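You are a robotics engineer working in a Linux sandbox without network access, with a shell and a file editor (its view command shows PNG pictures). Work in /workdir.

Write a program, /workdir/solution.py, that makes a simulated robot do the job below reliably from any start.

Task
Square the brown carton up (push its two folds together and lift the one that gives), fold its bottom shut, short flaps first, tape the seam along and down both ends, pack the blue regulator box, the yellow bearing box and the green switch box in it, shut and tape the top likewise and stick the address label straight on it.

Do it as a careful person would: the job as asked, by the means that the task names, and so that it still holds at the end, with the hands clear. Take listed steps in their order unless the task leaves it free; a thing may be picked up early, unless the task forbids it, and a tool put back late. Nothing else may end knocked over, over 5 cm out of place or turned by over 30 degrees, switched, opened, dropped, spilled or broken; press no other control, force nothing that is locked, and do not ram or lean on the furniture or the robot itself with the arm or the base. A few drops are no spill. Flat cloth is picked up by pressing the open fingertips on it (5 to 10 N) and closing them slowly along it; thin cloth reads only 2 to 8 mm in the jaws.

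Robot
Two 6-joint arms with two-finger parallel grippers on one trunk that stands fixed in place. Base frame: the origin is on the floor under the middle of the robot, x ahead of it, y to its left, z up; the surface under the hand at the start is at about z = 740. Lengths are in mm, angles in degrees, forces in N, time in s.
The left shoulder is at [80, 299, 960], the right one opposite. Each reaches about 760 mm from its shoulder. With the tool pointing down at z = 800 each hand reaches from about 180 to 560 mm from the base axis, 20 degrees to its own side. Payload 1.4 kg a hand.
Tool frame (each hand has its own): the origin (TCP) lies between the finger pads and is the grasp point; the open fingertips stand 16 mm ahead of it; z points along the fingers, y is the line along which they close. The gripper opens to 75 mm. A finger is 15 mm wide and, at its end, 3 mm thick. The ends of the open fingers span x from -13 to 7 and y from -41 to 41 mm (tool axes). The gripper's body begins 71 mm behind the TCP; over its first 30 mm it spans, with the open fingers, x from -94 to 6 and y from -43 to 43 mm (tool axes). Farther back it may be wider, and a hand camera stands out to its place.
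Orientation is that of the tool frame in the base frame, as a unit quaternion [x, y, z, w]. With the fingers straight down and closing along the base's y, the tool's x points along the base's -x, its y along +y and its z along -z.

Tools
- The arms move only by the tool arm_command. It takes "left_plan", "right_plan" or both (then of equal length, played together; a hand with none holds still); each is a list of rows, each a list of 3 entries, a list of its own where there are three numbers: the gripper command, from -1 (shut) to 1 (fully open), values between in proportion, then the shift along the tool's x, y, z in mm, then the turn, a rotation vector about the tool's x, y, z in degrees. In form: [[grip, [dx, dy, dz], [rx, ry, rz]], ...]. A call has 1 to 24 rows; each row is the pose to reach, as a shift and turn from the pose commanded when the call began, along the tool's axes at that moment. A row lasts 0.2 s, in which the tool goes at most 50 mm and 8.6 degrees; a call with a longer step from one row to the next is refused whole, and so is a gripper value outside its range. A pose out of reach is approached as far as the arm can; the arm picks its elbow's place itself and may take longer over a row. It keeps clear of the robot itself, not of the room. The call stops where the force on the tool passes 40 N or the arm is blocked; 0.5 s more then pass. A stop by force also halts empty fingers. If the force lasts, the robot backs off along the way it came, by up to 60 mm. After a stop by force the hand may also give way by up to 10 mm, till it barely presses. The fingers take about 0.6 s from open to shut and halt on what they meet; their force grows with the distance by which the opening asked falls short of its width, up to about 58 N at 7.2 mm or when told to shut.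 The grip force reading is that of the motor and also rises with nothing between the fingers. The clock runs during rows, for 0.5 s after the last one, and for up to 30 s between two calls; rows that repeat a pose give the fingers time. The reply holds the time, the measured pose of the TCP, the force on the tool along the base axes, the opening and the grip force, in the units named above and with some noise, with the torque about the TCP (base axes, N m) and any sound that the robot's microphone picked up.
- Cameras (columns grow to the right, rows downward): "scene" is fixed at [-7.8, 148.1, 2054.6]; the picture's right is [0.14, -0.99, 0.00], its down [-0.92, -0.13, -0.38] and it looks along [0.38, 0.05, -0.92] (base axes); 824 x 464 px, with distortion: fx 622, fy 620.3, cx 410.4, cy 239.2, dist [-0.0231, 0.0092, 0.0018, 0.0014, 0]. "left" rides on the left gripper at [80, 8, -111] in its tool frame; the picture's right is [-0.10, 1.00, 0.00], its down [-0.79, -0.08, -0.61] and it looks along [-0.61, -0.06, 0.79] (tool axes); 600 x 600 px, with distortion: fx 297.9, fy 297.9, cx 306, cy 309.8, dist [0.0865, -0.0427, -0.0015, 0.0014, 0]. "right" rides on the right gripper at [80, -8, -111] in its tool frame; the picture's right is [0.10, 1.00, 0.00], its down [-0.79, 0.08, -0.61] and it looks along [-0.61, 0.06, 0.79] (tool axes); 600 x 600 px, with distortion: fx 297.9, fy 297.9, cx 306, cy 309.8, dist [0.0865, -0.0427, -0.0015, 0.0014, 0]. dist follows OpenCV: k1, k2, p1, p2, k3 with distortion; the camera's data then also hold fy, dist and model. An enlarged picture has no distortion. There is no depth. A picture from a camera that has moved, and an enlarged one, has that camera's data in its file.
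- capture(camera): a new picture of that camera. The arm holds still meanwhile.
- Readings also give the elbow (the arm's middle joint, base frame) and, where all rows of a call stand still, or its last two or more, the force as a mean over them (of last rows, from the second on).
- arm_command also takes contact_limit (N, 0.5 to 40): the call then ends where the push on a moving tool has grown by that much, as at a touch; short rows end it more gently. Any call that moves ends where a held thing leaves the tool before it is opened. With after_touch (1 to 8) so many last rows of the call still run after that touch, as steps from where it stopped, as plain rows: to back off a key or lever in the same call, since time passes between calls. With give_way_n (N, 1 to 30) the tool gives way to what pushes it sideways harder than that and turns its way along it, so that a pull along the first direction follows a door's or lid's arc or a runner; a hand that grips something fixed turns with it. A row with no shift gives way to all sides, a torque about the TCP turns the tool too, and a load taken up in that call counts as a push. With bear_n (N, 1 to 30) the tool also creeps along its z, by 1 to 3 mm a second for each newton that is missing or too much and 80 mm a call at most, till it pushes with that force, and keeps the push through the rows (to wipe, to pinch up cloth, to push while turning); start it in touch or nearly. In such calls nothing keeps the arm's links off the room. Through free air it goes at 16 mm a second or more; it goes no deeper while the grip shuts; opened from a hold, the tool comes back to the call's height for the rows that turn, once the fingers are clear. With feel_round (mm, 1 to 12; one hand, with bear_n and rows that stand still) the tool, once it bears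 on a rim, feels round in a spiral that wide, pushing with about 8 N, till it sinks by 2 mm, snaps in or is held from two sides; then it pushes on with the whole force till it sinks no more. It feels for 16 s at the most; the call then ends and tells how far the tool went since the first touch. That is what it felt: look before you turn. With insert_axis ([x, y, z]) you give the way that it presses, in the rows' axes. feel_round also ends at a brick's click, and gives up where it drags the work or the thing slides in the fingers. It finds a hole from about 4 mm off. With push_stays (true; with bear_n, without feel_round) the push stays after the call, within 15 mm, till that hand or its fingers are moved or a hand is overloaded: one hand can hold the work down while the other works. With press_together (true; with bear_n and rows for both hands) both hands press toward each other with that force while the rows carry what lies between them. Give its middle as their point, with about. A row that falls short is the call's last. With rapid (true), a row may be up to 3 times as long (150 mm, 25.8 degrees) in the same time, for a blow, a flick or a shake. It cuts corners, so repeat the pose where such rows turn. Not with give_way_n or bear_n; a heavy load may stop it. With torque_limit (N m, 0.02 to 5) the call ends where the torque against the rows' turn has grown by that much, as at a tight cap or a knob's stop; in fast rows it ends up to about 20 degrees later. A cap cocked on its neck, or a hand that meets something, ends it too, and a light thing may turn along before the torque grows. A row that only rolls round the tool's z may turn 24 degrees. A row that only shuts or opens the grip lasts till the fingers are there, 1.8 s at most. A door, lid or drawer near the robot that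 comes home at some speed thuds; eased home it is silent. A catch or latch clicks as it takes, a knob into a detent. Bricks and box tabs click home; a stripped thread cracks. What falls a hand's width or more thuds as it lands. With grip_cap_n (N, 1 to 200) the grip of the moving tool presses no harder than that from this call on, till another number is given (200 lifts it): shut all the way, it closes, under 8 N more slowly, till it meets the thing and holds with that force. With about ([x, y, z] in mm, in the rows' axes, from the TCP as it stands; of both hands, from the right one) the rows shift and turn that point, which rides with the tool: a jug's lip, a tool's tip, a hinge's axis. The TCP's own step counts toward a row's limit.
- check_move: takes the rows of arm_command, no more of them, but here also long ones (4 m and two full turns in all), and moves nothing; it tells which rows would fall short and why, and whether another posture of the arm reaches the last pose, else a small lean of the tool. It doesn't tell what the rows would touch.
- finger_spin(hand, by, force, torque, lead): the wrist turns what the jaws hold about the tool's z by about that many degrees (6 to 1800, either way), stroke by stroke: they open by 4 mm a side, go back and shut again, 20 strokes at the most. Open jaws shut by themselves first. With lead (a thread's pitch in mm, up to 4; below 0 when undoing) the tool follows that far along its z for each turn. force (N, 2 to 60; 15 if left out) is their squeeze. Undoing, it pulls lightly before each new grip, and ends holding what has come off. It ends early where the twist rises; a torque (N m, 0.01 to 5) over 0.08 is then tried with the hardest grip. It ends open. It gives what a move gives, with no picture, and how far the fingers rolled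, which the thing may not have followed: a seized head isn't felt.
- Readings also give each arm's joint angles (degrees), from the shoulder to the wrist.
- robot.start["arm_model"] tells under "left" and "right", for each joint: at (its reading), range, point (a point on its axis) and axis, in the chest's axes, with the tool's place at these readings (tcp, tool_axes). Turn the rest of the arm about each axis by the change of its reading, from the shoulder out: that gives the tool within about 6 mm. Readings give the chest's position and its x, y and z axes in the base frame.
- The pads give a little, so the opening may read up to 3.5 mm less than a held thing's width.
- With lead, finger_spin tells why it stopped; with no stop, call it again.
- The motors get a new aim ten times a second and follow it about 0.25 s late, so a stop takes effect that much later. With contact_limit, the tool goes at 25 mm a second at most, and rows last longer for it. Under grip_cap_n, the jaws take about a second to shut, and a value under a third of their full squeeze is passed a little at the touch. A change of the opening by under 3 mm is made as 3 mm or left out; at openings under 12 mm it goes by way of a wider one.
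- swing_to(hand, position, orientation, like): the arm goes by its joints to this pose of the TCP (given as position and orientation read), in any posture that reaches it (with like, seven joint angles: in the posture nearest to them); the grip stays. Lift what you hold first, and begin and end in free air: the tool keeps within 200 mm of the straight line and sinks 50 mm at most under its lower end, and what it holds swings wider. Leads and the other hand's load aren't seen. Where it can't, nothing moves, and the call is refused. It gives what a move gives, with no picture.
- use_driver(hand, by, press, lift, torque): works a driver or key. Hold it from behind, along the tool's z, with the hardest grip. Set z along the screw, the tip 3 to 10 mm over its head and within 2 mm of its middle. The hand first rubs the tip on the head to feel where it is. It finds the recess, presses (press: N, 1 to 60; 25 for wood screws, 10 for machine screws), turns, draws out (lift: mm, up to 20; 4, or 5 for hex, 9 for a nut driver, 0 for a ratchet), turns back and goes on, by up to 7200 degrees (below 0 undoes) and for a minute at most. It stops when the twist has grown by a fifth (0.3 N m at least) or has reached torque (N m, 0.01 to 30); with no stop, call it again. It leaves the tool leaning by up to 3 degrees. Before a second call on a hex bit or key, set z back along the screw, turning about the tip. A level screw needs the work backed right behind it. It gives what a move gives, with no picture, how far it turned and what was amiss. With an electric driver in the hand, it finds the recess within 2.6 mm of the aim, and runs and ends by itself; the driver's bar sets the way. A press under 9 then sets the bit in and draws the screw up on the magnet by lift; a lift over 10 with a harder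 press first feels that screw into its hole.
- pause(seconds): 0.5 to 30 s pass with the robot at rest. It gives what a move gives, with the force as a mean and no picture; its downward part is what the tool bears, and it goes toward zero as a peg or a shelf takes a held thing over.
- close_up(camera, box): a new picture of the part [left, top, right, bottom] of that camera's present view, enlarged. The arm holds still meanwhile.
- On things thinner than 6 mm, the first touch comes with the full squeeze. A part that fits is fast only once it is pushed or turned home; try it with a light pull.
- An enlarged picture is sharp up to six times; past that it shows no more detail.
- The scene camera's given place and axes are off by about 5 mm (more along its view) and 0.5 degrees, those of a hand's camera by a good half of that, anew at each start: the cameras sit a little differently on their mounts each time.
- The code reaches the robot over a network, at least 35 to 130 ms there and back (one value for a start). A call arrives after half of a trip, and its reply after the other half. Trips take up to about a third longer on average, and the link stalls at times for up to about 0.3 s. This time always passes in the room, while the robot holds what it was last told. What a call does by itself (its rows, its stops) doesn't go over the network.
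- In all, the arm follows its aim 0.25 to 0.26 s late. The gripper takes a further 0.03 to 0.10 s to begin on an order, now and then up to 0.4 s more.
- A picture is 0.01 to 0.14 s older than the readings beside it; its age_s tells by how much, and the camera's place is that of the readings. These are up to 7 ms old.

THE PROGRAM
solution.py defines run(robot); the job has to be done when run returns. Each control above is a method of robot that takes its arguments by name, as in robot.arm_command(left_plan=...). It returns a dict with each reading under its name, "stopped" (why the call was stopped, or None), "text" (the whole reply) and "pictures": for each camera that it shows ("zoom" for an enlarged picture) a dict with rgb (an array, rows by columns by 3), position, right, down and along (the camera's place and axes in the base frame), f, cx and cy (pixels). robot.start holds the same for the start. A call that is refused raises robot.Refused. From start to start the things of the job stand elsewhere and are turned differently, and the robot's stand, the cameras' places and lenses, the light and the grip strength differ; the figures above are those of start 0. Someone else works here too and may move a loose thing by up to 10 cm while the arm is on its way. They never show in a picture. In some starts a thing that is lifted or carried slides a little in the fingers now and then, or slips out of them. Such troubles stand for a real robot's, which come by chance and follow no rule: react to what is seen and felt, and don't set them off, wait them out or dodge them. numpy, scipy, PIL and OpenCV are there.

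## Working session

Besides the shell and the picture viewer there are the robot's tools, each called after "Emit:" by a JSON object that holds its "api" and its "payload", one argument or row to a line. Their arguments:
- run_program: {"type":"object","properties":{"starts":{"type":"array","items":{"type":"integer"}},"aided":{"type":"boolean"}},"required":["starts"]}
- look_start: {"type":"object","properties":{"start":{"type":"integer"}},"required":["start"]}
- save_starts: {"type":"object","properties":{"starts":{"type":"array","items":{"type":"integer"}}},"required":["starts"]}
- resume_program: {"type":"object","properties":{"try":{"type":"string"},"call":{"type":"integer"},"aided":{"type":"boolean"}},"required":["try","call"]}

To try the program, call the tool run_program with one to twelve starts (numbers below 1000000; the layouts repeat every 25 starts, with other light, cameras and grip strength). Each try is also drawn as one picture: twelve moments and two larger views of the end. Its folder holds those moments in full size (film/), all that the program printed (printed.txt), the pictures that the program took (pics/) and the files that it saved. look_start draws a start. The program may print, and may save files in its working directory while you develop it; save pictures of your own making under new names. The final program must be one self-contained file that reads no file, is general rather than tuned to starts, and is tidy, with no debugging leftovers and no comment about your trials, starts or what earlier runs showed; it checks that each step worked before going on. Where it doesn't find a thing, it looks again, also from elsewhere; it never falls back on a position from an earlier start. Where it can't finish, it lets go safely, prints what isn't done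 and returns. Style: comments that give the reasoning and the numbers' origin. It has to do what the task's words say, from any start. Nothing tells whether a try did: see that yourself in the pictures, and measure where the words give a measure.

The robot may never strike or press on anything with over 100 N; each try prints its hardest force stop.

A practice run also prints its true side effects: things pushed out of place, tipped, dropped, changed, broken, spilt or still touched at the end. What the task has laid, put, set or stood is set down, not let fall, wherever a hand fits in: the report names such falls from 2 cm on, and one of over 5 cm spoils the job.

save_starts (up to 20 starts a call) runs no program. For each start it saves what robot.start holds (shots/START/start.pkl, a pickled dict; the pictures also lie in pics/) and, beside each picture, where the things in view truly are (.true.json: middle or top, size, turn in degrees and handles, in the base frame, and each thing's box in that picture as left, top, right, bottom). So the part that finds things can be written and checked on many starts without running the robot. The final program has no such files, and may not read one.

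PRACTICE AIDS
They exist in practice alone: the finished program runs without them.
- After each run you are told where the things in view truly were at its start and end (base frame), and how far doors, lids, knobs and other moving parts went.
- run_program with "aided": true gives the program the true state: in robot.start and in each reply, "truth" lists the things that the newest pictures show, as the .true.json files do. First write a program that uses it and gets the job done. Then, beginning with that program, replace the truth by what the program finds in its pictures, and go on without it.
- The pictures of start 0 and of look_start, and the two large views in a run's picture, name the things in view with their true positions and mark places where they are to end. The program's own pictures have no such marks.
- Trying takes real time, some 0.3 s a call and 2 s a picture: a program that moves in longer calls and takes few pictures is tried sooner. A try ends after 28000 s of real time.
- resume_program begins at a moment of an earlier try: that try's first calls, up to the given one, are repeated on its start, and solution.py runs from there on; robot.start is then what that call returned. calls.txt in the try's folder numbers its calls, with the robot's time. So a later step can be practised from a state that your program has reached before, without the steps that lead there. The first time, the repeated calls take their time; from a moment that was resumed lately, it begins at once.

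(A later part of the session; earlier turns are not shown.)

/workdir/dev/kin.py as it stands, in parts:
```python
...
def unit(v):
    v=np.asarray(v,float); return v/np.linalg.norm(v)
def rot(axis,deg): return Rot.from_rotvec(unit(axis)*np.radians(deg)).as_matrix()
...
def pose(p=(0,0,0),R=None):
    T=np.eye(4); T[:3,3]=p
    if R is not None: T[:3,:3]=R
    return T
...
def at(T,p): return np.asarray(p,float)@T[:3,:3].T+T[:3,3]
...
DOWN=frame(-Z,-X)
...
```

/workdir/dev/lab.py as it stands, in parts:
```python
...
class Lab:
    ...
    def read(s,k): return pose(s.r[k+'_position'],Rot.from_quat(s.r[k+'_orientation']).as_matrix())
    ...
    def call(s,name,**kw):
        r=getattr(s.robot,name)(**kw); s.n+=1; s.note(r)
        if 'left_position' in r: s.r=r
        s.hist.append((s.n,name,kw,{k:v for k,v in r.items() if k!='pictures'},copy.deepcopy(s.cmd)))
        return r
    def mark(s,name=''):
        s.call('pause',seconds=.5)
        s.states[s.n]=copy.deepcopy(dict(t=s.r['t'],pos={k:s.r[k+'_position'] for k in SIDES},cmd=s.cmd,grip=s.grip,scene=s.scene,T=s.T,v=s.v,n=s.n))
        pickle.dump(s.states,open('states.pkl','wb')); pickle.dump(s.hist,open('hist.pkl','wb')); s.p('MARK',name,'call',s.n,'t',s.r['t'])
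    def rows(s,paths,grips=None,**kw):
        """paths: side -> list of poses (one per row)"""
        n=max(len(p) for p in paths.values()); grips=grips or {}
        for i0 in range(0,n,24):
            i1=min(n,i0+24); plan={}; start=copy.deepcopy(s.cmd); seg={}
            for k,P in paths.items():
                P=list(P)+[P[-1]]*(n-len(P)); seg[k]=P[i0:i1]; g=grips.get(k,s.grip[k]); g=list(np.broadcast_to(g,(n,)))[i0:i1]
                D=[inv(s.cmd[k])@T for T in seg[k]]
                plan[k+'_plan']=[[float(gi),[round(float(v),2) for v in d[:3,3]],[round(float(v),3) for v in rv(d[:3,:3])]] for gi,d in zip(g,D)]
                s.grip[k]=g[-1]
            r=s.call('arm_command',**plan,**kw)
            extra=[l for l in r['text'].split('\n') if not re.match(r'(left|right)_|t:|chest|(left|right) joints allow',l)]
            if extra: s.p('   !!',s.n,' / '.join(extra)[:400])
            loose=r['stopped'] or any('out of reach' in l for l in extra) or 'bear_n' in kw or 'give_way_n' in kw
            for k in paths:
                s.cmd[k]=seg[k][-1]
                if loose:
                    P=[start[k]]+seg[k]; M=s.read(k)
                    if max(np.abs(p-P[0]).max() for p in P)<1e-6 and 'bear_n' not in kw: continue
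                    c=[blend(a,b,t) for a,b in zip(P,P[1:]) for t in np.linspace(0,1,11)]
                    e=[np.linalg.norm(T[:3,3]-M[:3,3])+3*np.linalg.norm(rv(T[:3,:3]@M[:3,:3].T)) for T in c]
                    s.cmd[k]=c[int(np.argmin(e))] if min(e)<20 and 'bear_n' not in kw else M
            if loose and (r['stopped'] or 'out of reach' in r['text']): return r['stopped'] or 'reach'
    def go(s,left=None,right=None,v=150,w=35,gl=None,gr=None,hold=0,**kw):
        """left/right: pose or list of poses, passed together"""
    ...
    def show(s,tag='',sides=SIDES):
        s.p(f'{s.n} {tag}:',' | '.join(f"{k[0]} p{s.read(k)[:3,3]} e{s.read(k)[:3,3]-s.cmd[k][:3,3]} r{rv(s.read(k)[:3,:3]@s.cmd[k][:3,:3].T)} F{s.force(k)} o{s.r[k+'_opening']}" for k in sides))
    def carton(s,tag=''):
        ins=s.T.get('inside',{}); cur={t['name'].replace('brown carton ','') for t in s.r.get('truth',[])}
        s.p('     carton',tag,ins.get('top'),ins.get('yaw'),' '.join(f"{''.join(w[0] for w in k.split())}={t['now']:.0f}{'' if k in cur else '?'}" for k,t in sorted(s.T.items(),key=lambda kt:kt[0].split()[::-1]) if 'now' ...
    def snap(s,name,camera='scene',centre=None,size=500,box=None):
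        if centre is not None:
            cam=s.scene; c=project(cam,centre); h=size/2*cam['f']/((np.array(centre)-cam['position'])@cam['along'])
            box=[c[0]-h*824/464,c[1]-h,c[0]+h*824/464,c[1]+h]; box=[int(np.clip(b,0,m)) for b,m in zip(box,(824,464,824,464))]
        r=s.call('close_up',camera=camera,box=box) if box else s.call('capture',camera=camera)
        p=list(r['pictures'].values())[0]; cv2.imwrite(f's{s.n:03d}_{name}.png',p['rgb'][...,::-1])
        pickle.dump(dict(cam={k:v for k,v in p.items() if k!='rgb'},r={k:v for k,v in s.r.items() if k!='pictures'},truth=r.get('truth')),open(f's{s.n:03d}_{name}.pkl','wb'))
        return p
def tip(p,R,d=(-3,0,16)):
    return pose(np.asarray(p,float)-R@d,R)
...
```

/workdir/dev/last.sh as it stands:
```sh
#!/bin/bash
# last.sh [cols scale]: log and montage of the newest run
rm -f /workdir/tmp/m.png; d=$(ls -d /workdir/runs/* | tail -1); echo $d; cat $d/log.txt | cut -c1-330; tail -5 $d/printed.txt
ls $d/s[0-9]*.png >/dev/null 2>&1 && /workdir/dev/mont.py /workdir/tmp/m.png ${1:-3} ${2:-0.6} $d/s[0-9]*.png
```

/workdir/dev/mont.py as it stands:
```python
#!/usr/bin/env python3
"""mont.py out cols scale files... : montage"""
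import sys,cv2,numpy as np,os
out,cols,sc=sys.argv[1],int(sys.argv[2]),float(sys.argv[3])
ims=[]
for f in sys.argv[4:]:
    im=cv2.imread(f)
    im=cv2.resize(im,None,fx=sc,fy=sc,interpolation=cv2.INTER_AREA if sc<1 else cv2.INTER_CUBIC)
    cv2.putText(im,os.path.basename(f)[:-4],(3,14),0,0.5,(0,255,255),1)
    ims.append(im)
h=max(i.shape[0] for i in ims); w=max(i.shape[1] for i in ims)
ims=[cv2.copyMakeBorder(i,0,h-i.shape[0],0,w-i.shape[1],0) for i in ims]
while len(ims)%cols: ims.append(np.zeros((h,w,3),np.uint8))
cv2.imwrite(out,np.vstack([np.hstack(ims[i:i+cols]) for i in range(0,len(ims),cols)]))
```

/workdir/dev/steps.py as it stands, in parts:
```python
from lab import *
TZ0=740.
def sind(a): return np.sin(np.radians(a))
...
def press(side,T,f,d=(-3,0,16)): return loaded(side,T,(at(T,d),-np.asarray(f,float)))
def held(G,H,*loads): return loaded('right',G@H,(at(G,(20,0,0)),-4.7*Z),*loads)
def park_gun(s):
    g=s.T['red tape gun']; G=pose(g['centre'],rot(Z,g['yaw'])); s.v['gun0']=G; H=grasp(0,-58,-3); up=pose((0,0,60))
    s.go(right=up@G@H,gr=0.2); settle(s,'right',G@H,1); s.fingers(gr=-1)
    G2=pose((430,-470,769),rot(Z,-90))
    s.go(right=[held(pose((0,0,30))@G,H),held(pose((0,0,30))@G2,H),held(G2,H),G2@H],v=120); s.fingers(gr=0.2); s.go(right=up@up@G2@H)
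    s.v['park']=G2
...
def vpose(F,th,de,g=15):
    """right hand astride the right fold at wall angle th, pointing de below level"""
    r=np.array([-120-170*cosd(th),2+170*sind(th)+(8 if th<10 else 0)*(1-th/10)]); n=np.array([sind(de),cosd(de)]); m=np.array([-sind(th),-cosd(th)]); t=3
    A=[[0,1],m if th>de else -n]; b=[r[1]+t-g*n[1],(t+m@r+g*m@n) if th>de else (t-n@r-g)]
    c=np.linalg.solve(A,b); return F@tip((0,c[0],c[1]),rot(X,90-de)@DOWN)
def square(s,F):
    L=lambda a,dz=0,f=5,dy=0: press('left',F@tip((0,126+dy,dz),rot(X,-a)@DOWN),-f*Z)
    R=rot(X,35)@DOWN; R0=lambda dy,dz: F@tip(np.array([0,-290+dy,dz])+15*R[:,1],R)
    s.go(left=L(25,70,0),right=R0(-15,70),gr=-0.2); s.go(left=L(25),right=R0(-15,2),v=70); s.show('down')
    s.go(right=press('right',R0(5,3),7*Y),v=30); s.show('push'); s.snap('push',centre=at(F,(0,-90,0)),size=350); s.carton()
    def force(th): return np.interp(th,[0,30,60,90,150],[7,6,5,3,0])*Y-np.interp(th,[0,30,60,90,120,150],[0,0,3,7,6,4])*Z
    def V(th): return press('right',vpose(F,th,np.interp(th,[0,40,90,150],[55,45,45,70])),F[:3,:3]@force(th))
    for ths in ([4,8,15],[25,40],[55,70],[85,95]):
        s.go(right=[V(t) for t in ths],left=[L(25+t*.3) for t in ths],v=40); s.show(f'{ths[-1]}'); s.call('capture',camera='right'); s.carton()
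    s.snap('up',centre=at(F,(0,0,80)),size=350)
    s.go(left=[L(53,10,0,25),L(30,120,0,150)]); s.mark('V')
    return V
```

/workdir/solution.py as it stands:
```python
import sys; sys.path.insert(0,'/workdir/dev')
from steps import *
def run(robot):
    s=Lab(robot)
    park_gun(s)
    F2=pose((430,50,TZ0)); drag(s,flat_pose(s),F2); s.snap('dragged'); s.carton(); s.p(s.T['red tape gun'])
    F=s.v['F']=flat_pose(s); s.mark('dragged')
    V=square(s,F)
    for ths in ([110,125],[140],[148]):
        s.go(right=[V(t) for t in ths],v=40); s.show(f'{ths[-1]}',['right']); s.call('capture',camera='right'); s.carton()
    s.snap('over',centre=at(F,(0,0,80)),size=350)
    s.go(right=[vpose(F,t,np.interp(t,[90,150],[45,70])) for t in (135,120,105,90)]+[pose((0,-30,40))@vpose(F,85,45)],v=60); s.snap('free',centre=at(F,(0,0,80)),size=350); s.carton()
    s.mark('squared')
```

View /workdir/tmp/m.png

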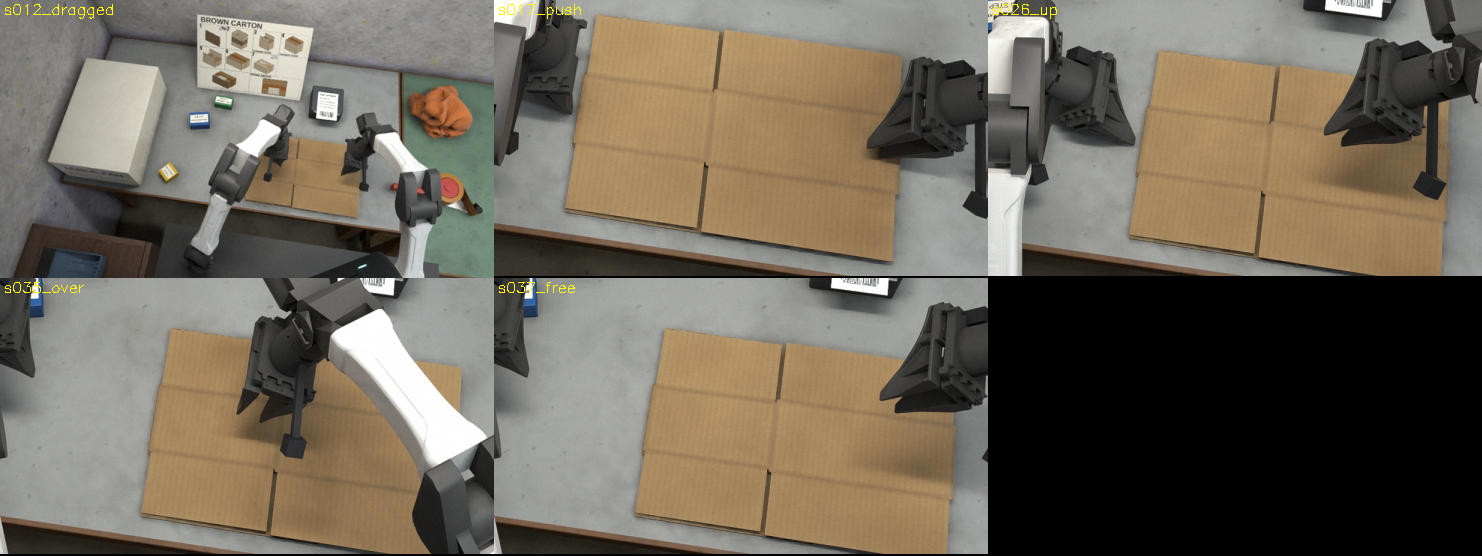

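```bash
cd /workdir && python - <<'E'
import re
p='dev/steps.py'; t=open(p).read()
t=t.replace("s.go(left=L(25),right=R0(-15,2),v=70); s.show('down')","s.go(left=L(25),right=R0(-15,-6),v=70); s.show('down')")
t=t.replace("s.go(right=press('right',R0(5,3),7*Y),v=30)","s.go(right=[R0(-15,-2),R0(25,-2)],v=30)")
t=t.replace("L=lambda a,dz=0,f=5,dy=0: press('left',F@tip((0,126+dy,dz),rot(X,-a)@DOWN),-f*Z)","L=lambda a,dz=0,f=5,dy=0: F@tip((0,126+dy,dz-2.5*f),rot(X,-a)@DOWN)")
open(p,'w').write(t)
t=open('solution.py').read()
a=t.index("    park_gun"); b=t.index("    V=square")
open('solution.py','w').write(t[:a]+"    F=s.v['F']\n"+t[b:])
E
```

```text
(no output)
```

Emit:
{"api": "resume_program", "payload": {
  "try": "020_start0",
  "call": 13,
  "aided": true
}}

```text
start 0: the program ran to its end; ended at 55 s after 25 calls; force stops 0; side effects: carton back is still touched; carton right is still touched; picture: runs/021_start0/film.png
truly, at the start (base frame, mm): blue regulator box middle [582.0, 418.0, 760.0], turned 102.0 degrees; brown carton inside top [410.0, 175.0, 828.0], turned -90.0 degrees; yellow bearing box middle [358.0, 490.0, 755.0], turned -133.0 degrees; green switch box middle [677.0, 339.0, 757.0], turned 87.0 degrees; address label middle [690.0, -60.0, 815.0], turned -90.0 degrees; brown carton back bottom flap middle [361.0, 5.0, 752.0], turned to 0.0 degrees (shut 90.0, open 0.0); brown carton back wall middle [455.0, 5.0, 752.0], turned to 178.0 degrees (shut 90.0, open 0.0); brown carton left bottom flap middle [365.0, 210.0, 749.0], turned to 0.0 degrees (shut 90.0, open 0.0); brown carton front bottom flap middle [361.0, 175.0, 742.0], turned to 0.0 degrees (shut 90.0, open 0.0); brown carton left wall middle [455.0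, 210.0, 749.0], turned to 2.0 degrees (shut 90.0, open 0.0); brown carton back top flap middle [549.0, 5.0, 752.0], turned to 0.0 degrees (shut 90.0, open 0.0); red tape gun middle [499.0, -246.0, 769.0], turned 10.0 degrees; brown carton left top flap middle [545.0, 210.0, 749.0], turned to 0.0 degrees (shut 90.0, open 0.0); brown carton front top flap middle [549.0, 175.0, 742.0], turned to 0.0 degrees (shut 90.0, open 0.0)
truly, at the end (base frame, mm): brown carton middle [427.0, 174.0, 800.0], turned -89.0 degrees; blue regulator box middle [598.0, 461.0, 760.0], turned 87.0 degrees; brown carton inside top [381.0, 216.0, 876.0], turned -89.0 degrees; yellow bearing box middle [358.0, 490.0, 755.0], turned -133.0 degrees; green switch box middle [677.0, 339.0, 757.0], turned 87.0 degrees; address label middle [690.0, -60.0, 815.0], turned -90.0 degrees; brown carton right wall middle [432.0, -3.0, 902.0], turned to 2.0 degrees (shut 90.0, open 0.0); brown carton back wall middle [431.0, 31.0, 891.0], turned to 178.0 degrees (shut 90.0, open 0.0); brown carton right top flap middle [521.0, -1.0, 902.0], turned to -0.0 degrees (shut 90.0, open 0.0); brown carton right bottom flap middle [342.0, -5.0, 902.0], turned to -0.0 degrees (shut 90.0, open 0.0); brown carton back top flap middle [525.0, 33.0, 891.0], turned to 0.0 degrees (shut 90.0, open 0.0); brown carton back bottom flap middle [337.0, 28.0, 891.0], turned to 0.0 degrees (shut 90.0, open 0.0); brown carton left wall middle [426.0, 208.0, 789.0], turned to 2.0 degrees (shut 90.0, open 0.0); brown carton left top flap middle [516.0, 211.0, 789.0], turned to -0.3 degrees (shut 90.0, open 0.0); brown carton left bottom flap middle [336.0, 206.0, 789.0], turned to 0.0 degrees (shut 90.0, open 0.0); brown carton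 front top flap middle [521.0, 177.0, 800.0], turned to 0.3 degrees (shut 90.0, open 0.0)
truly, parts that move: brown carton back bottom flap turns from 90 (shut) to 0 (open) degrees: 0 at the start, 0 to 0 on the way, 0 at the end; brown carton back wall turns from 90 (shut) to 0 (open) degrees: 178 at the start, 178 to 178 on the way, 178 at the end; brown carton left bottom flap turns from 90 (shut) to 0 (open) degrees: 0 at the start, 0 to 0 on the way, 0 at the end; brown carton front bottom flap turns from 90 (shut) to 0 (open) degrees: 0 at the start, 0 to 0.1 on the way, 0 at the end; brown carton left wall turns from 90 (shut) to 0 (open) degrees: 2 at the start, 2 to 2 on the way, 2 at the end; brown carton back top flap turns from 90 (shut) to 0 (open) degrees: 0 at the start, 0 to 0 on the way, 0 at the end; brown carton left top flap turns from 90 (shut) to 0 (open) degrees: 0 at the start, -0.3 to 0 on the way, -0.3 at the end; brown carton front top flap turns from 90 (shut) to 0 (open) degrees: 0 at the start, 0 to 0.7 on the way, 0.3 at the end
```

```bash
cd /workdir && dev/last.sh 2 0.6
```

```text
/workdir/runs/021_start0
resumed from /workdir/runs/020_start0/states.pkl 13
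15 down: l p[436.6 211.3 755. ] e[ 2.3  0.3 13. ] r[ 0.  -0.8  0.2] F[-4.9  1.   6.8] o0.0 | r p[ 429.6 -226.1  760.1] e[ 2.9 -2.5  4.4] r[-0.7 -0.6 -0.4] F[-3.5  0.1  3.1] o30.1
16 push: l p[436.6 211.3 755.1] e[ 2.3  0.3 13.1] r[ 0.  -0.6  0.2] F[-2.1  0.1  4.6] o0.0 | r p[ 430.1 -197.   758.6] e[  2.7 -13.4  -1.1] r[-1.4  0.3 -1.4] F[ 2.9 -6.1  1.8] o30.1
     carton  [390.0, 83.0, 828.0] -90.0 bbf=0 fbf=0 lbf=0 btf=0 ftf=0 ltf=0 bw=178 lw=2
18 15: l p[437.5 212.6 755.1] e[ 3.2  0.5 13.7] r[-0.  -0.3  0.7] F[2.6 1.4 5.2] o0.0 | r p[ 421.2 -187.9  787.2] e[ -2.9 -15.5 -15.7] r[-3.9  0.6 -0.1] F[ 2.4 -4.5 -3.9] o30.1
     carton  [389.0, 94.0, 839.0] -92.0 bbf=0 fbf=0 lbf=0 rbf=-0? btf=0 ftf=0 ltf=0 rtf=-0? bw=178 lw=2 rw=2?
20 40: l p[437.7 214.3 754.1] e[ 3.3  0.4 13.8] r[-0.6 -0.1  0.9] F[-4.8 -0.1  5.9] o0.0 | r p[ 423.3 -148.9  852.3] e[-1.1 -6.6 -8.4] r[-1.4  0.8 -0.5] F[-4.9  0.  -0.2] o30.1
     carton  [390.0, 116.0, 860.0] -91.0 bbf=0 fbf=0 lbf=0 rbf=-0 btf=0 ftf=0? ltf=0 rtf=-0 bw=178 lw=2 rw=2
22 70: l p[438.4 216.1 753.4] e[ 4.   0.3 14.8] r[-0.9 -0.   0.9] F[-4.3 -0.5  4.8] o0.0 | r p[426.6 -98.7 890.3] e[ 2.  -8.  -4.2] r[-0.4  0.5 -0.8] F[-2.  -3.6 -1.6] o30.1
     carton  [391.0, 135.0, 872.0] -91.0 bbf=0 fbf=0 lbf=0 rbf=-0 btf=0 ftf=0 ltf=0 rtf=-0? bw=178 lw=2 rw=2
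24 95: l p[439.3 223.1 752. ] e[ 4.9  6.  15. ] r[-0.4  0.4  1.8] F[-4.5  1.7  7.8] o0.0 | r p[435.6 -72.6 914.1] e[ 11.8 -37.3  25. ] r[ 0.2 -0.6 -2.6] F[ -4.6 -19.3   9.6] o31.3
     carton  [396.0, 153.0, 879.0] -90.0 bbf=0 fbf=0 lbf=0 rbf=-0 btf=0 ftf=1 ltf=-0 rtf=-0? bw=178 lw=2 rw=2
MARK V call 28 t 43.5
29 125: r p[436.6  64.1 911.9] e[10.7 22.8 46.4] r[11.4 -3.4  2.4] F[-4.5 -5.2  4.4] o32.2
     carton  [387.0, 291.0, 878.0] -87.0 bbf=0 fbf=0? lbf=0 rbf=-0 btf=0 ftf=1 ltf=-0 rtf=-0 bw=178 lw=2 rw=2
31 140: r p[443.  107.8 909.9] e[15.5 36.  68.9] r[16.9 -4.   3.5] F[-5.2 -7.6  7.2] o32.5
     carton  [392.0, 334.0, 877.0] -87.0 bbf=0 fbf=0 lbf=0 rbf=-0 btf=0 ftf=1? ltf=-0 rtf=-0 bw=178 lw=2 rw=2
33 148: r p[446.1 128.8 906.9] e[17.7 44.8 82. ] r[20.  -4.4  4. ] F[-3.8 -6.3  9.2] o33.2
     carton  [395.0, 355.0, 876.0] -87.0 bbf=0 fbf=0 lbf=0 rbf=-0 btf=0 ftf=1? ltf=-0 rtf=-0 bw=178 lw=2 rw=2
   !! 36 stopped in row 15 (right hand): the held thing left the tool; the commanded pose is now the measured one
     carton  [381.0, 216.0, 876.0] -89.0 bbf=0 fbf=0 lbf=0 rbf=-0 btf=0 ftf=0 ltf=-0 rtf=-0? bw=178 lw=2 rw=2
MARK squared call 38 t 55.3
```

View /workdir/tmp/m.png

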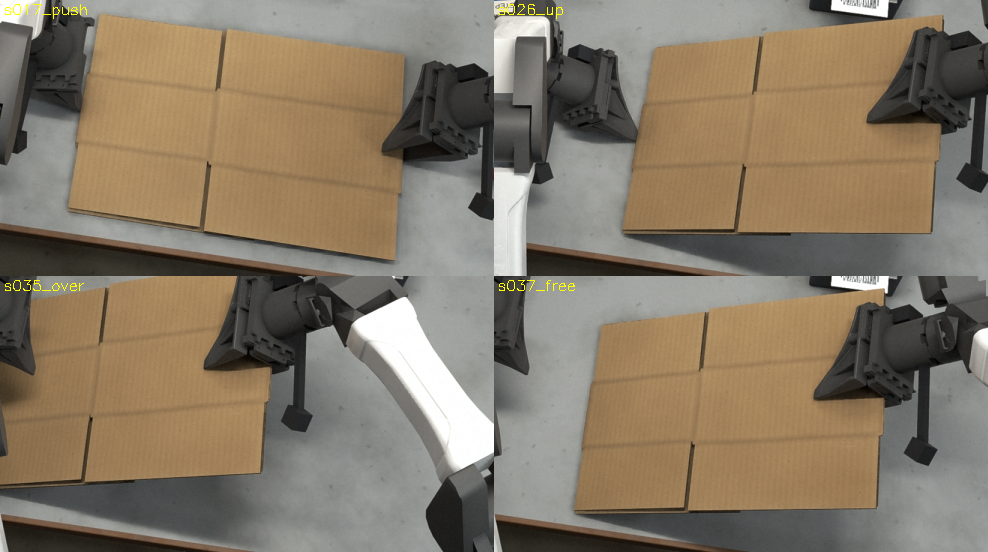

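```bash
cd /workdir && cut -c1-250 runs/009_start0/log.txt; for r in 006 007; do echo $r; cut -c1-250 runs/${r}_start0/log.txt | tail -14; done
```

```text
2 down: l p[456.1 310.6 756. ] e[ 4.1  0.8 13.5] r[ 0.3 -0.8  0.1] F[-1.2  0.8  6.5] o0.0 | r p[ 455.4 -136.4  753.9] e[ 3.4 -0.6  6.1] r[-0.1 -0.9 -0.3] F[0.2 0.4 1.4] o0.0
3 up: l p[456.1 310.6 756. ] e[ 4.1  0.8 13.5] r[ 0.3 -0.8  0.2] F[-1.4  0.1  5.4] o0.0 | r p[ 450.7 -137.4  755.4] e[-1.3 -1.6 -4.4] r[-0.5  0.1 -0.2] F[ 5.1  1.8 -1.6] o0.0
MARK down call 4 t 6.5
5 push: l p[456.1 310.5 756. ] e[ 4.1  0.7 13.5] r[ 0.2 -0.8  0.2] F[-1.5  0.4  5.6] o0.0 | r p[ 452.5 -123.4  760.7] e[ 0.5 -3.6  0.9] r[-0.2 -0.4 -0.2] F[-3.7 -1.5  0.3] o0.0
     carton  [410.0, 175.0, 828.0] -90.0 bbf=0 fbf=0 lbf=0 btf=0 ftf=0 ltf=0 bw=178 lw=2
6 push: l p[456.1 310.5 756. ] e[ 4.1  0.7 13.5] r[ 0.2 -0.8  0.2] F[-0.1  0.1  5.6] o0.0 | r p[ 453.  -108.2  762.3] e[ 1.  -4.4  2.5] r[-0.1 -0.4 -0.2] F[-9.2 -2.9  1.4] o0.0
     carton  [411.0, 180.0, 828.0] -90.0 bbf=0 fbf=0 lbf=0 btf=0 ftf=0 ltf=0 bw=178 lw=2
7 push: l p[456.1 310.5 756. ] e[ 4.1  0.7 13.5] r[ 0.2 -0.8  0.2] F[-1.3 -0.1  5.1] o0.0 | r p[ 453.  -102.6  763.1] e[  1.  -14.8   3.3] r[-1.9 -0.2 -0.5] F[-6.7 -5.5  2. ] o0.0
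     carton  [411.0, 184.0, 829.0] -90.0 bbf=0 fbf=0 lbf=0 btf=0 ftf=0 ltf=0 bw=178 lw=2
MARK pushed call 10 t 12.0
11 a7: l p[456.2 311.4 756. ] e[ 4.2  1.1 13.8] r[ 0.2 -0.8  0.5] F[-0.4 -0.2  4.8] o0.0 | r p[ 448.3 -103.1  767.3] e[ -3.7 -15.5 -13. ] r[-4.1  1.1 -0.3] F[ 4.6 -1.8 -3.7] o0.0
     carton  [410.0, 185.0, 830.0] -91.0 bbf=0 fbf=0 lbf=0 rbf=-0 btf=0 ftf=0? ltf=0 bw=178 lw=2 rw=2
12 a15: l p[456.2 311.3 755.7] e[ 4.2  0.4 13.8] r[ 0.2 -0.8  0.7] F[-3.2 -0.8  5.6] o0.0 | r p[ 449.7 -102.1  791.5] e[ -2.3 -17.9 -11.7] r[-4.7  0.5 -0.4] F[ 4.8 -1.1 -1.6] o0.0
     carton  [411.0, 191.0, 837.0] -91.0 bbf=0 fbf=0 lbf=0 rbf=-0 btf=0 ftf=0? ltf=0 bw=178 lw=2 rw=2
13 a30: l p[456.2 312.  755.4] e[ 4.2  0.1 14.1] r[-0.4 -0.4  0.7] F[-4.  -1.4  4.9] o0.0 | r p[450.  -97.3 826.8] e[ -2.  -27.9 -16.5] r[-6.5  1.  -0.9] F[ 2.5 -4.4 -1.9] o0.0
     carton  [411.0, 200.0, 847.0] -91.0 bbf=0 fbf=0 lbf=0 rbf=-0 btf=0 ftf=0 ltf=0 bw=178 lw=2 rw=2
15 a50: l p[457.2 320.6 755.5] e[ 5.2  7.3 15.2] r[ 1.  -0.7  1. ] F[-0.1  2.4  5.7] o0.0 | r p[452.7 -63.8 870. ] e[  0.7 -29.8 -16.9] r[-6.5  1.2 -1.9] F[ 2.8 -4.4 -1.3] o0.0
     carton  [412.0, 199.0, 836.0] -90.0 bbf=0 fbf=0 lbf=0 rbf=-0 btf=0 ftf=0 ltf=0 bw=148 lw=32 rw=32
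16 a70: l p[457.2 321.7 755.5] e[ 5.2  7.2 16.4] r[ 0.8 -0.7  1.3] F[-3.8  1.9  6.2] o0.0 | r p[454.5   5.1 908.9] e[ 2.5 -9.8 -5.4] r[-1.3  0.9 -1.1] F[ 1.7 -2.6  0.2] o0.0
     carton  [411.0, 191.0, 829.0] -89.0 bbf=0 fbf=0 lbf=0 rbf=-0 btf=0 ftf=0 ltf=0 bw=112 lw=68 rw=68
17 a90: l p[457.8 323.1 755. ] e[ 5.8  7.5 17.1] r[ 0.6 -0.2  1.1] F[-3.1  0.1  5.1] o0.0 | r p[457.4  64.9 927.7] e[ 5.4 -6.3  5.6] r[-0.4 -0.9 -0.8] F[-4.9 -4.   1.3] o0.0
     carton  [409.0, 194.0, 833.0] -90.0 bbf=0 fbf=0 lbf=0 rbf=-0 btf=0 ftf=0 ltf=0 bw=93 lw=87 rw=87
MARK up call 19 t 24.1
006
   !! 7 stopped in row 7 (right hand): the force on the tool changed by as much as was asked; the commanded pose now lies on the row's line, as far along as the tool got
7 R touch: l p[450.9 321.8 775.1] e[-1.1 -0.5 -0.2] r[ 0.5  0.2 -0.4] F[-0.1  0.7  0.2] o0.0 | r p[ 462.2 -131.5  786.5] e[7.2 1.2 0.4] r[-0.1 -1.4  0.5] F[-0.4  0.5  0.3] o56.1
MARK down call 10 t 10.1
11 push: l p[449.1 319.1 772.1] e[-2.9  1.8 -3.2] r[ 0.5  0.6 -0.3] F[ 3.3  2.9 -1.1] o0.0 | r p[ 462.2 -129.2  786.5] e[ 7.2 -1.5  0.4] r[-0.  -1.5  0.3] F[-0.6 -0.6 -0.2] o56.1
     carton  [410.0, 175.0, 828.0] -90.0 bbf=0 fbf=0 lbf=0 btf=0 ftf=0 ltf=0 bw=178 lw=2
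12 push: l p[448.3 314.6 769.9] e[-3.7  2.3 -5.4] r[ 0.6  0.9 -0.4] F[ 3.4  4.5 -1. ] o0.0 | r p[ 461.2 -123.   786.6] e[ 6.2 -0.3  0.5] r[-0.  -1.3  0.4] F[-1.1 -1.1  0.6] o56.1
     carton  [410.0, 175.0, 828.0] -90.0 bbf=0 fbf=0 lbf=0 btf=0 ftf=0 ltf=0 bw=178 lw=2
13 push: l p[448.  310.3 768.8] e[-4.   3.  -6.5] r[ 0.7  1.  -0.5] F[ 4.8  1.9 -2.6] o0.0 | r p[ 460.9 -118.8  786.7] e[ 5.9 -1.1  0.6] r[ 0.1 -1.5  0.4] F[-0.8 -1.7  1.3] o56.1
     carton  [410.0, 175.0, 828.0] -90.0 bbf=0 fbf=0 lbf=0 btf=0 ftf=0 ltf=0 bw=178 lw=2
14 push: l p[447.9 304.6 768.8] e[-4.1  2.3 -6.5] r[ 0.7  1.  -0.5] F[ 5.1  3.1 -1.9] o0.0 | r p[ 459.7 -113.5  786.7] e[ 4.7 -0.8  0.6] r[ 0.1 -1.3  0.4] F[-2.3 -1.7  0.6] o56.1
     carton  [410.0, 175.0, 828.0] -90.0 bbf=0 fbf=0 lbf=0 btf=0 ftf=0 ltf=0 bw=178 lw=2
15 push: l p[448.1 299.6 768.3] e[-3.9  2.3 -7. ] r[ 0.8  1.  -0.5] F[ 4.3  1.8 -1.9] o0.0 | r p[ 460.  -108.4  788. ] e[ 5.  -0.7  1.9] r[ 0.1 -1.3  0.3] F[-3.  -1.  -0.2] o56.1
     carton  [410.0, 175.0, 828.0] -90.0 bbf=0 fbf=0 lbf=0 btf=0 ftf=0 ltf=0 bw=178 lw=2
MARK pushed call 19 t 16.5
007
27 a20: r p[458.6 -98.6 801.7] e[ 3.6 -3.2 -9.5] r[-1.1 -0.7  0.3] F[ 1.4 -0.1 -1.6] o56.1
     carton  [410.0, 175.0, 828.0] -90.0 bbf=0 fbf=0 lbf=0 btf=0 ftf=0 ltf=0 bw=178 lw=2
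29 a35: r p[458.8 -77.3 841.4] e[ 3.8 -2.4 -9.2] r[-0.8 -0.7  0.2] F[-2.8 -0.4 -1.5] o56.1
     carton  [410.0, 175.0, 828.0] -90.0 bbf=0 fbf=0 lbf=0 btf=0 ftf=0 ltf=0 bw=178 lw=2
30 a50: r p[457.9 -47.2 872.9] e[  2.9  -2.3 -10.4] r[-0.4 -0.5  0.3] F[ 0.6 -0.6 -2. ] o56.1
     carton  [410.0, 175.0, 828.0] -90.0 bbf=0 fbf=0 lbf=0 btf=0 ftf=0 ltf=0 bw=178 lw=2
   margin right -1 [455.    6.2 912.8] [ 27.7  38.7  74.1  57.6  72.4 119.2]
31 a70: r p[459.4   3.4 915.3] e[ 4.4 -2.8  2.5] r[ 0.  -1.8  0.8] F[-4.7 -3.  -0.3] o56.1
     carton  [410.0, 175.0, 828.0] -90.0 bbf=0 fbf=0 lbf=0 btf=0 ftf=0 ltf=0 bw=178 lw=2
   margin right -8 [455.   64.3 923.1] [ 34.   45.8  59.6  63.   73.5 125.6]
   !! 32 right hand out of reach, approached as far as the arm can: row 1 (row 1: joint 6 at its end (1 is at the shoulder); short by 10.0 mm and 1.0 degrees)
32 a90: r p[459.4   3.4 915.4] e[ 4.4 -2.8  2.6] r[ 0.  -1.8  0.8] F[-3.7 -2.  -0.3] o56.1
     carton  [410.0, 175.0, 828.0] -90.0 bbf=0 fbf=0 lbf=0 btf=0 ftf=0 ltf=0 bw=178 lw=2
MARK up call 34 t 34.1
```

```bash
cd /workdir && python - <<'E'
p='dev/steps.py'; t=open(p).read()
t=t[:t.index('def square')]+'''def square(s,F):
    L=lambda a,dy=0,dz=-18: F@tip((0,126+dy,dz),rot(X,-a)@DOWN)
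    R=rot(X,22)@DOWN; R0=lambda dy,dz: F@tip(np.array([0,-290+dy,dz])+30*R[:,1],R)
    s.go(left=L(20,0,70),right=R0(-18,70),gr=0.6); s.go(left=L(20),right=R0(-18,-6),v=70); s.show('down')
    s.go(right=[R0(-18,-2),R0(20,-2)],v=30); s.show('push')
    def lifted(h,P): 
        d=unit([0,410,-h]); return press('right',R0(410*(1-d[1])+6,h),F[:3,:3]@(P*d),d=(-3,-30,10))
    s.go(right=[lifted(15,6),lifted(50,7)],left=L(20,-8),v=40); s.show('lift'); s.call('capture',camera='right'); s.carton()
    for P in (10,13,16):
        s.go(right=lifted(60,P),left=L(20,-P),v=30); s.show(f'P{P}'); s.call('capture',camera='right'); s.carton()
        if s.T['left wall']['now']>10: break
    s.snap('pop',centre=at(F,(0,-60,0)),size=350)
    def force(th): return np.interp(th,[0,30,60,90,150],[8,7,5,3,0])*Y-np.interp(th,[0,30,60,90,120,150],[0,1,3,7,6,4])*Z
    def V(th,f=1): return press('right',vpose(F,th,np.interp(th,[90,150],[68,76]),30),f*F[:3,:3]@force(th))
    for ths in ([35,45],[55,70],[85,95]):
        s.go(right=[V(t) for t in ths],left=[L(20+t*.3) for t in ths],v=40); s.show(f'{ths[-1]}'); s.call('capture',camera='right'); s.carton()
    s.snap('up',centre=at(F,(0,0,80)),size=350)
    s.go(left=[L(48,25,10),L(30,130,130)]); s.mark('V')
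    return V
'''
open(p,'w').write(t)
E
cat > solution.py <<'E'
import sys; sys.path.insert(0,'/workdir/dev')
from steps import *
def run(robot):
    s=Lab(robot); F=s.v['F']
    V=square(s,F)
    for ths in ([110,125],[140],[148]):
        s.go(right=[V(t) for t in ths],v=40); s.show(f'{ths[-1]}',['right']); s.call('capture',camera='right'); s.carton()
    s.snap('over',centre=at(F,(0,0,80)),size=350)
    W=[V(t,0) for t in (135,120,105,90)]+[pose((0,-30,40))@V(85,0)]
    if s.go(right=W,v=60): s.go(right=W[-1],v=60)
    s.snap('free',centre=at(F,(0,0,80)),size=350); s.carton()
    s.mark('squared')
E
```

```text
(no output)
```

Emit:
{"api": "resume_program", "payload": {
  "try": "020_start0",
  "call": 13,
  "aided": true
}}

```text
start 0: the program ran to its end; ended at 58 s after 32 calls; force stops 1, the hardest at 40 N; side effects: carton right is still touched; picture: runs/022_start0/film.png
truly, at the start (base frame, mm): blue regulator box middle [582.0, 418.0, 760.0], turned 102.0 degrees; brown carton inside top [410.0, 175.0, 828.0], turned -90.0 degrees; yellow bearing box middle [358.0, 490.0, 755.0], turned -133.0 degrees; green switch box middle [677.0, 339.0, 757.0], turned 87.0 degrees; address label middle [690.0, -60.0, 815.0], turned -90.0 degrees; brown carton back bottom flap middle [361.0, 5.0, 752.0], turned to 0.0 degrees (shut 90.0, open 0.0); brown carton back wall middle [455.0, 5.0, 752.0], turned to 178.0 degrees (shut 90.0, open 0.0); brown carton left bottom flap middle [365.0, 210.0, 749.0], turned to 0.0 degrees (shut 90.0, open 0.0); brown carton front bottom flap middle [361.0, 175.0, 742.0], turned to 0.0 degrees (shut 90.0, open 0.0); brown carton left wall middle [455.0, 210.0, 749.0], turned to 2.0 degrees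 (shut 90.0, open 0.0); brown carton back top flap middle [549.0, 5.0, 752.0], turned to 0.0 degrees (shut 90.0, open 0.0); red tape gun middle [499.0, -246.0, 769.0], turned 10.0 degrees; brown carton left top flap middle [545.0, 210.0, 749.0], turned to 0.0 degrees (shut 90.0, open 0.0); brown carton front top flap middle [549.0, 175.0, 742.0], turned to 0.0 degrees (shut 90.0, open 0.0)
truly, at the end (base frame, mm): brown carton middle [430.0, -30.0, 742.0], turned -94.0 degrees; blue regulator box middle [582.0, 418.0, 760.0], turned 102.0 degrees; brown carton inside top [385.0, -27.0, 828.0], turned -94.0 degrees; green switch box middle [677.0, 339.0, 757.0], turned 87.0 degrees; address label middle [690.0, -60.0, 815.0], turned -90.0 degrees; brown carton back wall middle [434.0, 25.0, 906.0], turned to 71.0 degrees (shut 90.0, open 0.0); brown carton right wall middle [422.0, -124.0, 825.0], turned to 109.0 degrees (shut 90.0, open 0.0); brown carton back top flap middle [527.0, 18.0, 906.0], turned to 0.0 degrees (shut 90.0, open 0.0); brown carton back bottom flap middle [340.0, 32.0, 906.0], turned to 0.0 degrees (shut 90.0, open 0.0); brown carton right top flap middle [512.0, -131.0, 824.0], turned to -0.0 degrees (shut 90.0, open 0.0); brown carton right bottom flap middle [333.0, -117.0, 824.0], turned to -0.0 degrees (shut 90.0, open 0.0); brown carton front top flap middle [523.0, -38.0, 742.0], turned to 0.1 degrees (shut 90.0, open 0.0); brown carton front bottom flap middle [336.0, -23.0, 742.0], turned to 0.3 degrees (shut 90.0, open 0.0); brown carton left wall middle [441.0, 119.0, 823.0], turned to 109.0 degrees (shut 90.0, open 0.0); brown carton left top flap middle [531.0, 112.0, 823.0], turned to 0.0 degrees (shut 90.0, open 0.0); brown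 carton left bottom flap middle [351.0, 126.0, 823.0], turned to 0.0 degrees (shut 90.0, open 0.0)
truly, parts that move: brown carton back bottom flap turns from 90 (shut) to 0 (open) degrees: 0 at the start, 0 to 0 on the way, 0 at the end; brown carton back wall turns from 90 (shut) to 0 (open) degrees: 178 at the start, 45 to 178 on the way, 71 at the end; brown carton left bottom flap turns from 90 (shut) to 0 (open) degrees: 0 at the start, 0 to 0 on the way, 0 at the end; brown carton front bottom flap turns from 90 (shut) to 0 (open) degrees: 0 at the start, 0 to 0.3 on the way, 0.3 at the end; brown carton left wall turns from 90 (shut) to 0 (open) degrees: 2 at the start, 2 to 135 on the way, 109 at the end; brown carton back top flap turns from 90 (shut) to 0 (open) degrees: 0 at the start, 0 to 0 on the way, 0 at the end; brown carton left top flap turns from 90 (shut) to 0 (open) degrees: 0 at the start, 0 to 0 on the way, 0 at the end; brown carton front top flap turns from 90 (shut) to 0 (open) degrees: 0 at the start, 0 to 0.1 on the way, 0.1 at the end
```

```bash
cd /workdir && dev/last.sh 2 0.5
```

```text
/workdir/runs/022_start0
resumed from /workdir/runs/020_start0/states.pkl 13
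   !! 15 stops so far: 1, the hardest at 40 N / stopped in row 7 (left hand): the force on the tool passed its limit at 40 N (the readings are from after the stop); the commanded pose is now the measured one
15 down: l p[436.4 207.1 757.7] e[ 2.1 -2.6  0.6] r[-0.5 -0.6  0.3] F[0.2 0.1 0.5] o0.0 | r p[ 427.6 -209.5  772.2] e[ 0.6 -1.6  0.2] r[-0.6 -0.2 -0.2] F[ 0.4 -0.3 -0.7] o59.5
   !! 16 stops so far: 1, the hardest at 40 N
16 push: l p[436.4 207.6 757.5] e[ 2.1 -2.1  0.4] r[-0.4 -0.6  0.4] F[0.4 0.  0.6] o0.0 | r p[ 431.1 -184.2  768.9] e[  3.4 -14.3   4.8] r[-2.4 -1.  -0.6] F[-4.6 -4.   2.1] o59.8
   !! 17 stops so far: 1, the hardest at 40 N
17 lift: l p[437.2 207.  755.4] e[ 3.1  5.3 18.4] r[ 0.2 -0.6  0.5] F[-2.1  3.5  9.6] o0.0 | r p[ 427.2 -178.9  811.8] e[  0.1 -28.4 -12.7] r[-6.8  0.  -0.9] F[ 3.6 -5.4 -2.8] o60.1
     carton  [390.0, 91.0, 840.0] -92.0 bbf=0 fbf=0 lbf=0 rbf=-0? btf=0 ftf=0 ltf=0 rtf=-0? bw=178 lw=2 rw=2?
   !! 19 stops so far: 1, the hardest at 40 N
19 P10: l p[437.2 207.2 755.4] e[ 3.1  7.5 18.4] r[ 0.3 -0.6  0.5] F[-3.9  3.4  9.4] o0.0 | r p[ 427.9 -176.2  821.6] e[  1.7 -39.3 -16.5] r[-9.2 -0.3 -1.3] F[-0.8 -8.1 -1.8] o60.1
     carton  [390.0, 94.0, 843.0] -92.0 bbf=0 fbf=0 lbf=0 rbf=-0 btf=0 ftf=0? ltf=0 rtf=-0 bw=178 lw=2 rw=2
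   !! 21 stops so far: 1, the hardest at 40 N
21 P13: l p[437.2 207.  755.3] e[ 3.1 10.3 18.3] r[ 0.4 -0.4  0.9] F[-3.   5.5 10.9] o0.0 | r p[ 429.3 -174.1  825. ] e[  4.3 -49.5 -17.6] r[-11.7  -0.8  -1.8] F[ -4.5 -10.    0. ] o60.5
     carton  [391.0, 95.0, 844.0] -91.0 bbf=0 fbf=0 lbf=0 rbf=-0 btf=0 ftf=0? ltf=0 rtf=-0 bw=178 lw=2 rw=2
   !! 23 stops so far: 1, the hardest at 40 N
23 P16: l p[437.2 207.  755.3] e[ 3.2 13.3 18.3] r[ 0.5 -0.5  1.1] F[-2.1  5.1 10.1] o0.0 | r p[ 429.5 -173.   826.2] e[  6.1 -60.4 -21.2] r[-14.4  -1.   -2.3] F[ -1.7 -13.9   0.1] o60.5
     carton  [391.0, 95.0, 844.0] -91.0 bbf=0 fbf=0 lbf=0 rbf=-0 btf=0 ftf=0? ltf=0 rtf=-0 bw=178 lw=2 rw=2
   !! 26 stops so far: 1, the hardest at 40 N
26 45: l p[438.2 213.1 754. ] e[ 3.9  0.  18.7] r[-1.3 -0.1  1.5] F[-4.8  1.7  8.3] o0.0 | r p[ 429.4 -161.8  858.3] e[  1.4 -50.6 -13.6] r[-10.5   0.3  -1.4] F[ -0.4 -10.5  -0.5] o60.5
     carton  [392.0, 107.0, 853.0] -92.0 bbf=0 fbf=0 lbf=0 rbf=-0 btf=0 ftf=0? ltf=0 rtf=-0 bw=178 lw=2 rw=2
   !! 28 stops so far: 1, the hardest at 40 N
28 70: l p[439.  217.  753.4] e[ 4.6  2.3 19.3] r[-1.5  0.3  2. ] F[-6.6  2.1  9.5] o0.0 | r p[428.7 -95.5 904.5] e[  0.5 -35.4   4.3] r[-8.4 -1.2 -0.9] F[-2.5 -7.5  5.1] o60.1
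     carton  [391.0, 88.0, 829.0] -92.0 bbf=0 fbf=0 lbf=0 rbf=-0 btf=0 ftf=0? ltf=0 rtf=-0 bw=124 lw=56 rw=56
   !! 30 stops so far: 1, the hardest at 40 N
30 95: l p[439.8 218.4 753. ] e[ 5.4  2.2 20.4] r[-1.6  0.3  2. ] F[-5.7  0.6  9. ] o0.0 | r p[430.2 -15.5 934.6] e[ 2.6 -8.6 38.6] r[ 0.2 -2.2 -1.2] F[-6.1 -6.1  9.3] o59.5
     carton  [391.0, 87.0, 830.0] -92.0 bbf=0 fbf=0 lbf=0 rbf=-0 btf=0 ftf=0? ltf=0 rtf=-0 bw=94 lw=86 rw=86
   !! 33 stops so far: 1, the hardest at 40 N
MARK V call 34 t 47.8
   !! 35 stops so far: 1, the hardest at 40 N
35 125: r p[431.4  83.  894.1] e[ 2.2 20.1 26.3] r[ 5.2 -2.2  0.3] F[-6.4 -2.9  2.5] o59.2
     carton  [390.0, 50.0, 828.0] -93.0 bbf=0 fbf=0 lbf=0 rbf=-0 btf=0 ftf=0? ltf=0 rtf=-0 bw=45 lw=135 rw=135
   margin right -99 [430.   70.5 866.3] None
   !! 37 right hand out of reach, approached as far as the arm can: row 2 (row 2: the arm can't take that pose from this posture; short by 9.0 mm and 0.0 degrees) / stops so far: 1, the hardest at 40 N
37 140: r p[433.   80.8 890.9] e[0. 0. 0.] r[0. 0. 0.] F[-3.7 -3.8  2.8] o59.5
     carton  [390.0, 49.0, 828.0] -93.0 bbf=0 fbf=0 lbf=0 rbf=-0 btf=0 ftf=0? ltf=0 rtf=-0 bw=45 lw=135 rw=135
   margin right -99 [432.9  84.  884.1] None
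   !! 39 right hand out of reach, approached as far as the arm can: row 3 (row 3: the arm can't take that pose from this posture; short by 8.0 mm and 1.0 degrees) / stops so far: 1, the hardest at 40 N
39 148: r p[433.2  83.5 889.9] e[0.2 1.7 1. ] r[-0.  -0.6 -0.1] F[-1.5 -2.2  7.6] o59.5
     carton  [390.0, 49.0, 828.0] -93.0 bbf=0 fbf=0 lbf=0 rbf=-0 btf=0 ftf=0? ltf=0 rtf=-0 bw=45 lw=135 rw=135
   margin right -99 [432.5  83.4 880.6] None
   !! 42 right hand out of reach, approached as far as the arm can: row 1 (row 1: the arm can't take that pose from this posture; short by 4.0 mm and 1.0 degrees) / stops so far: 1, the hardest at 40 N
   !! 43 stops so far: 1, the hardest at 40 N
     carton  [385.0, -27.0, 828.0] -94.0 bbf=0 fbf=0 lbf=0? rbf=-0 btf=0 ftf=0 ltf=0 rtf=-0 bw=71 lw=109 rw=109
MARK squared call 45 t 58.4
```

View /workdir/tmp/m.png

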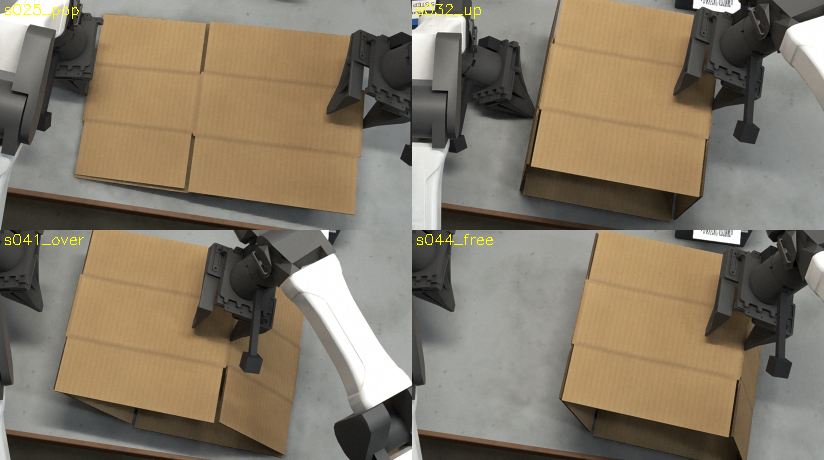

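```bash
cd /workdir
python - <<'E'
p='dev/lab.py'; t=open(p).read()
t=t.replace("t:|chest|(left|right) joints allow","t:|chest|stops so far|(left|right) joints allow")
open(p,'w').write(t)
p='dev/steps.py'; t=open(p).read()
t=t[:t.index('def square')].replace("rot(X,90-de)@DOWN)","rot(X,90-de)@FWD)").replace("TZ0=740.","TZ0=740.; FWD=rot(Y,-20)@DOWN")+'''def square(s,F):
    L=lambda a,dy=0,dz=-18: F@tip((0,126+dy,dz),rot(X,-a)@DOWN)
    R=rot(X,22)@FWD; R0=lambda dy,dz: F@tip(np.array([0,-290+dy,dz+3])+30*R[:,1],R)
    s.go(left=[L(20,0,70),L(20,0,18)],right=[R0(-18,70),R0(-18,18)],gr=0.6); s.go(left=L(20),right=R0(-18,-6),v=30)
    s.go(right=[R0(-18,-2),R0(20,-2)],v=30); s.show('push')
    def lifted(h,P): 
        d=unit([0,410,-h]); return press('right',R0(410*(1-d[1])+6,h),F[:3,:3]@(P*d),d=(-3,-30,10))
    s.go(right=[lifted(15,6),lifted(50,7)],left=L(20,-8),v=40)
    for P in (12,16,19,22,25):
        s.go(right=lifted(75,P),left=L(20,-P),v=30); s.show(f'P{P}'); s.call('capture',camera='right'); s.carton()
        if s.T['left wall']['now']>10: break
    def force(th): return np.interp(th,[0,30,60,90,130],[8,7,5,3,0])*Y-np.interp(th,[0,30,60,90,120,150],[0,1,3,6,4,3])*Z
    def V(th,f=1): return press('right',vpose(F,th,np.interp(th,[90,150],[68,77]),30),f*F[:3,:3]@force(th))
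    for ths in ([55,70],[85,95]):
        s.go(right=[V(t) for t in ths],left=[L(20+t*.3) for t in ths],v=40); s.show(f'{ths[-1]}'); s.call('capture',camera='right'); s.carton()
    s.go(left=[L(48,25,10),L(30,130,130)]); s.mark('V')
    return V
'''
open(p,'w').write(t)
E
cat > solution.py <<'E'
import sys; sys.path.insert(0,'/workdir/dev')
from steps import *
def run(robot):
    s=Lab(robot); F=s.v['F']
    V=square(s,F)
    for ths in ([110,125],[135],[142],[146],[149],[152],[155]):
        s.go(right=[V(t) for t in ths],v=40); s.show(f'{ths[-1]}',['right']); s.call('capture',camera='right'); s.carton(at(s.read('right'),(-3,30,16)))
        if s.T['left wall']['now']>149.5: break
    s.snap('over',centre=at(F,(0,0,80)),size=350)
    W=[V(t,0) for t in (135,120,105,90)]+[pose((0,-40,60))@V(85,0)]
    if s.go(right=W,v=60): s.go(right=W[-1],v=60)
    s.snap('free',centre=at(F,(0,0,80)),size=350); s.carton()
    s.mark('squared')
E
```

```text
(no output)
```

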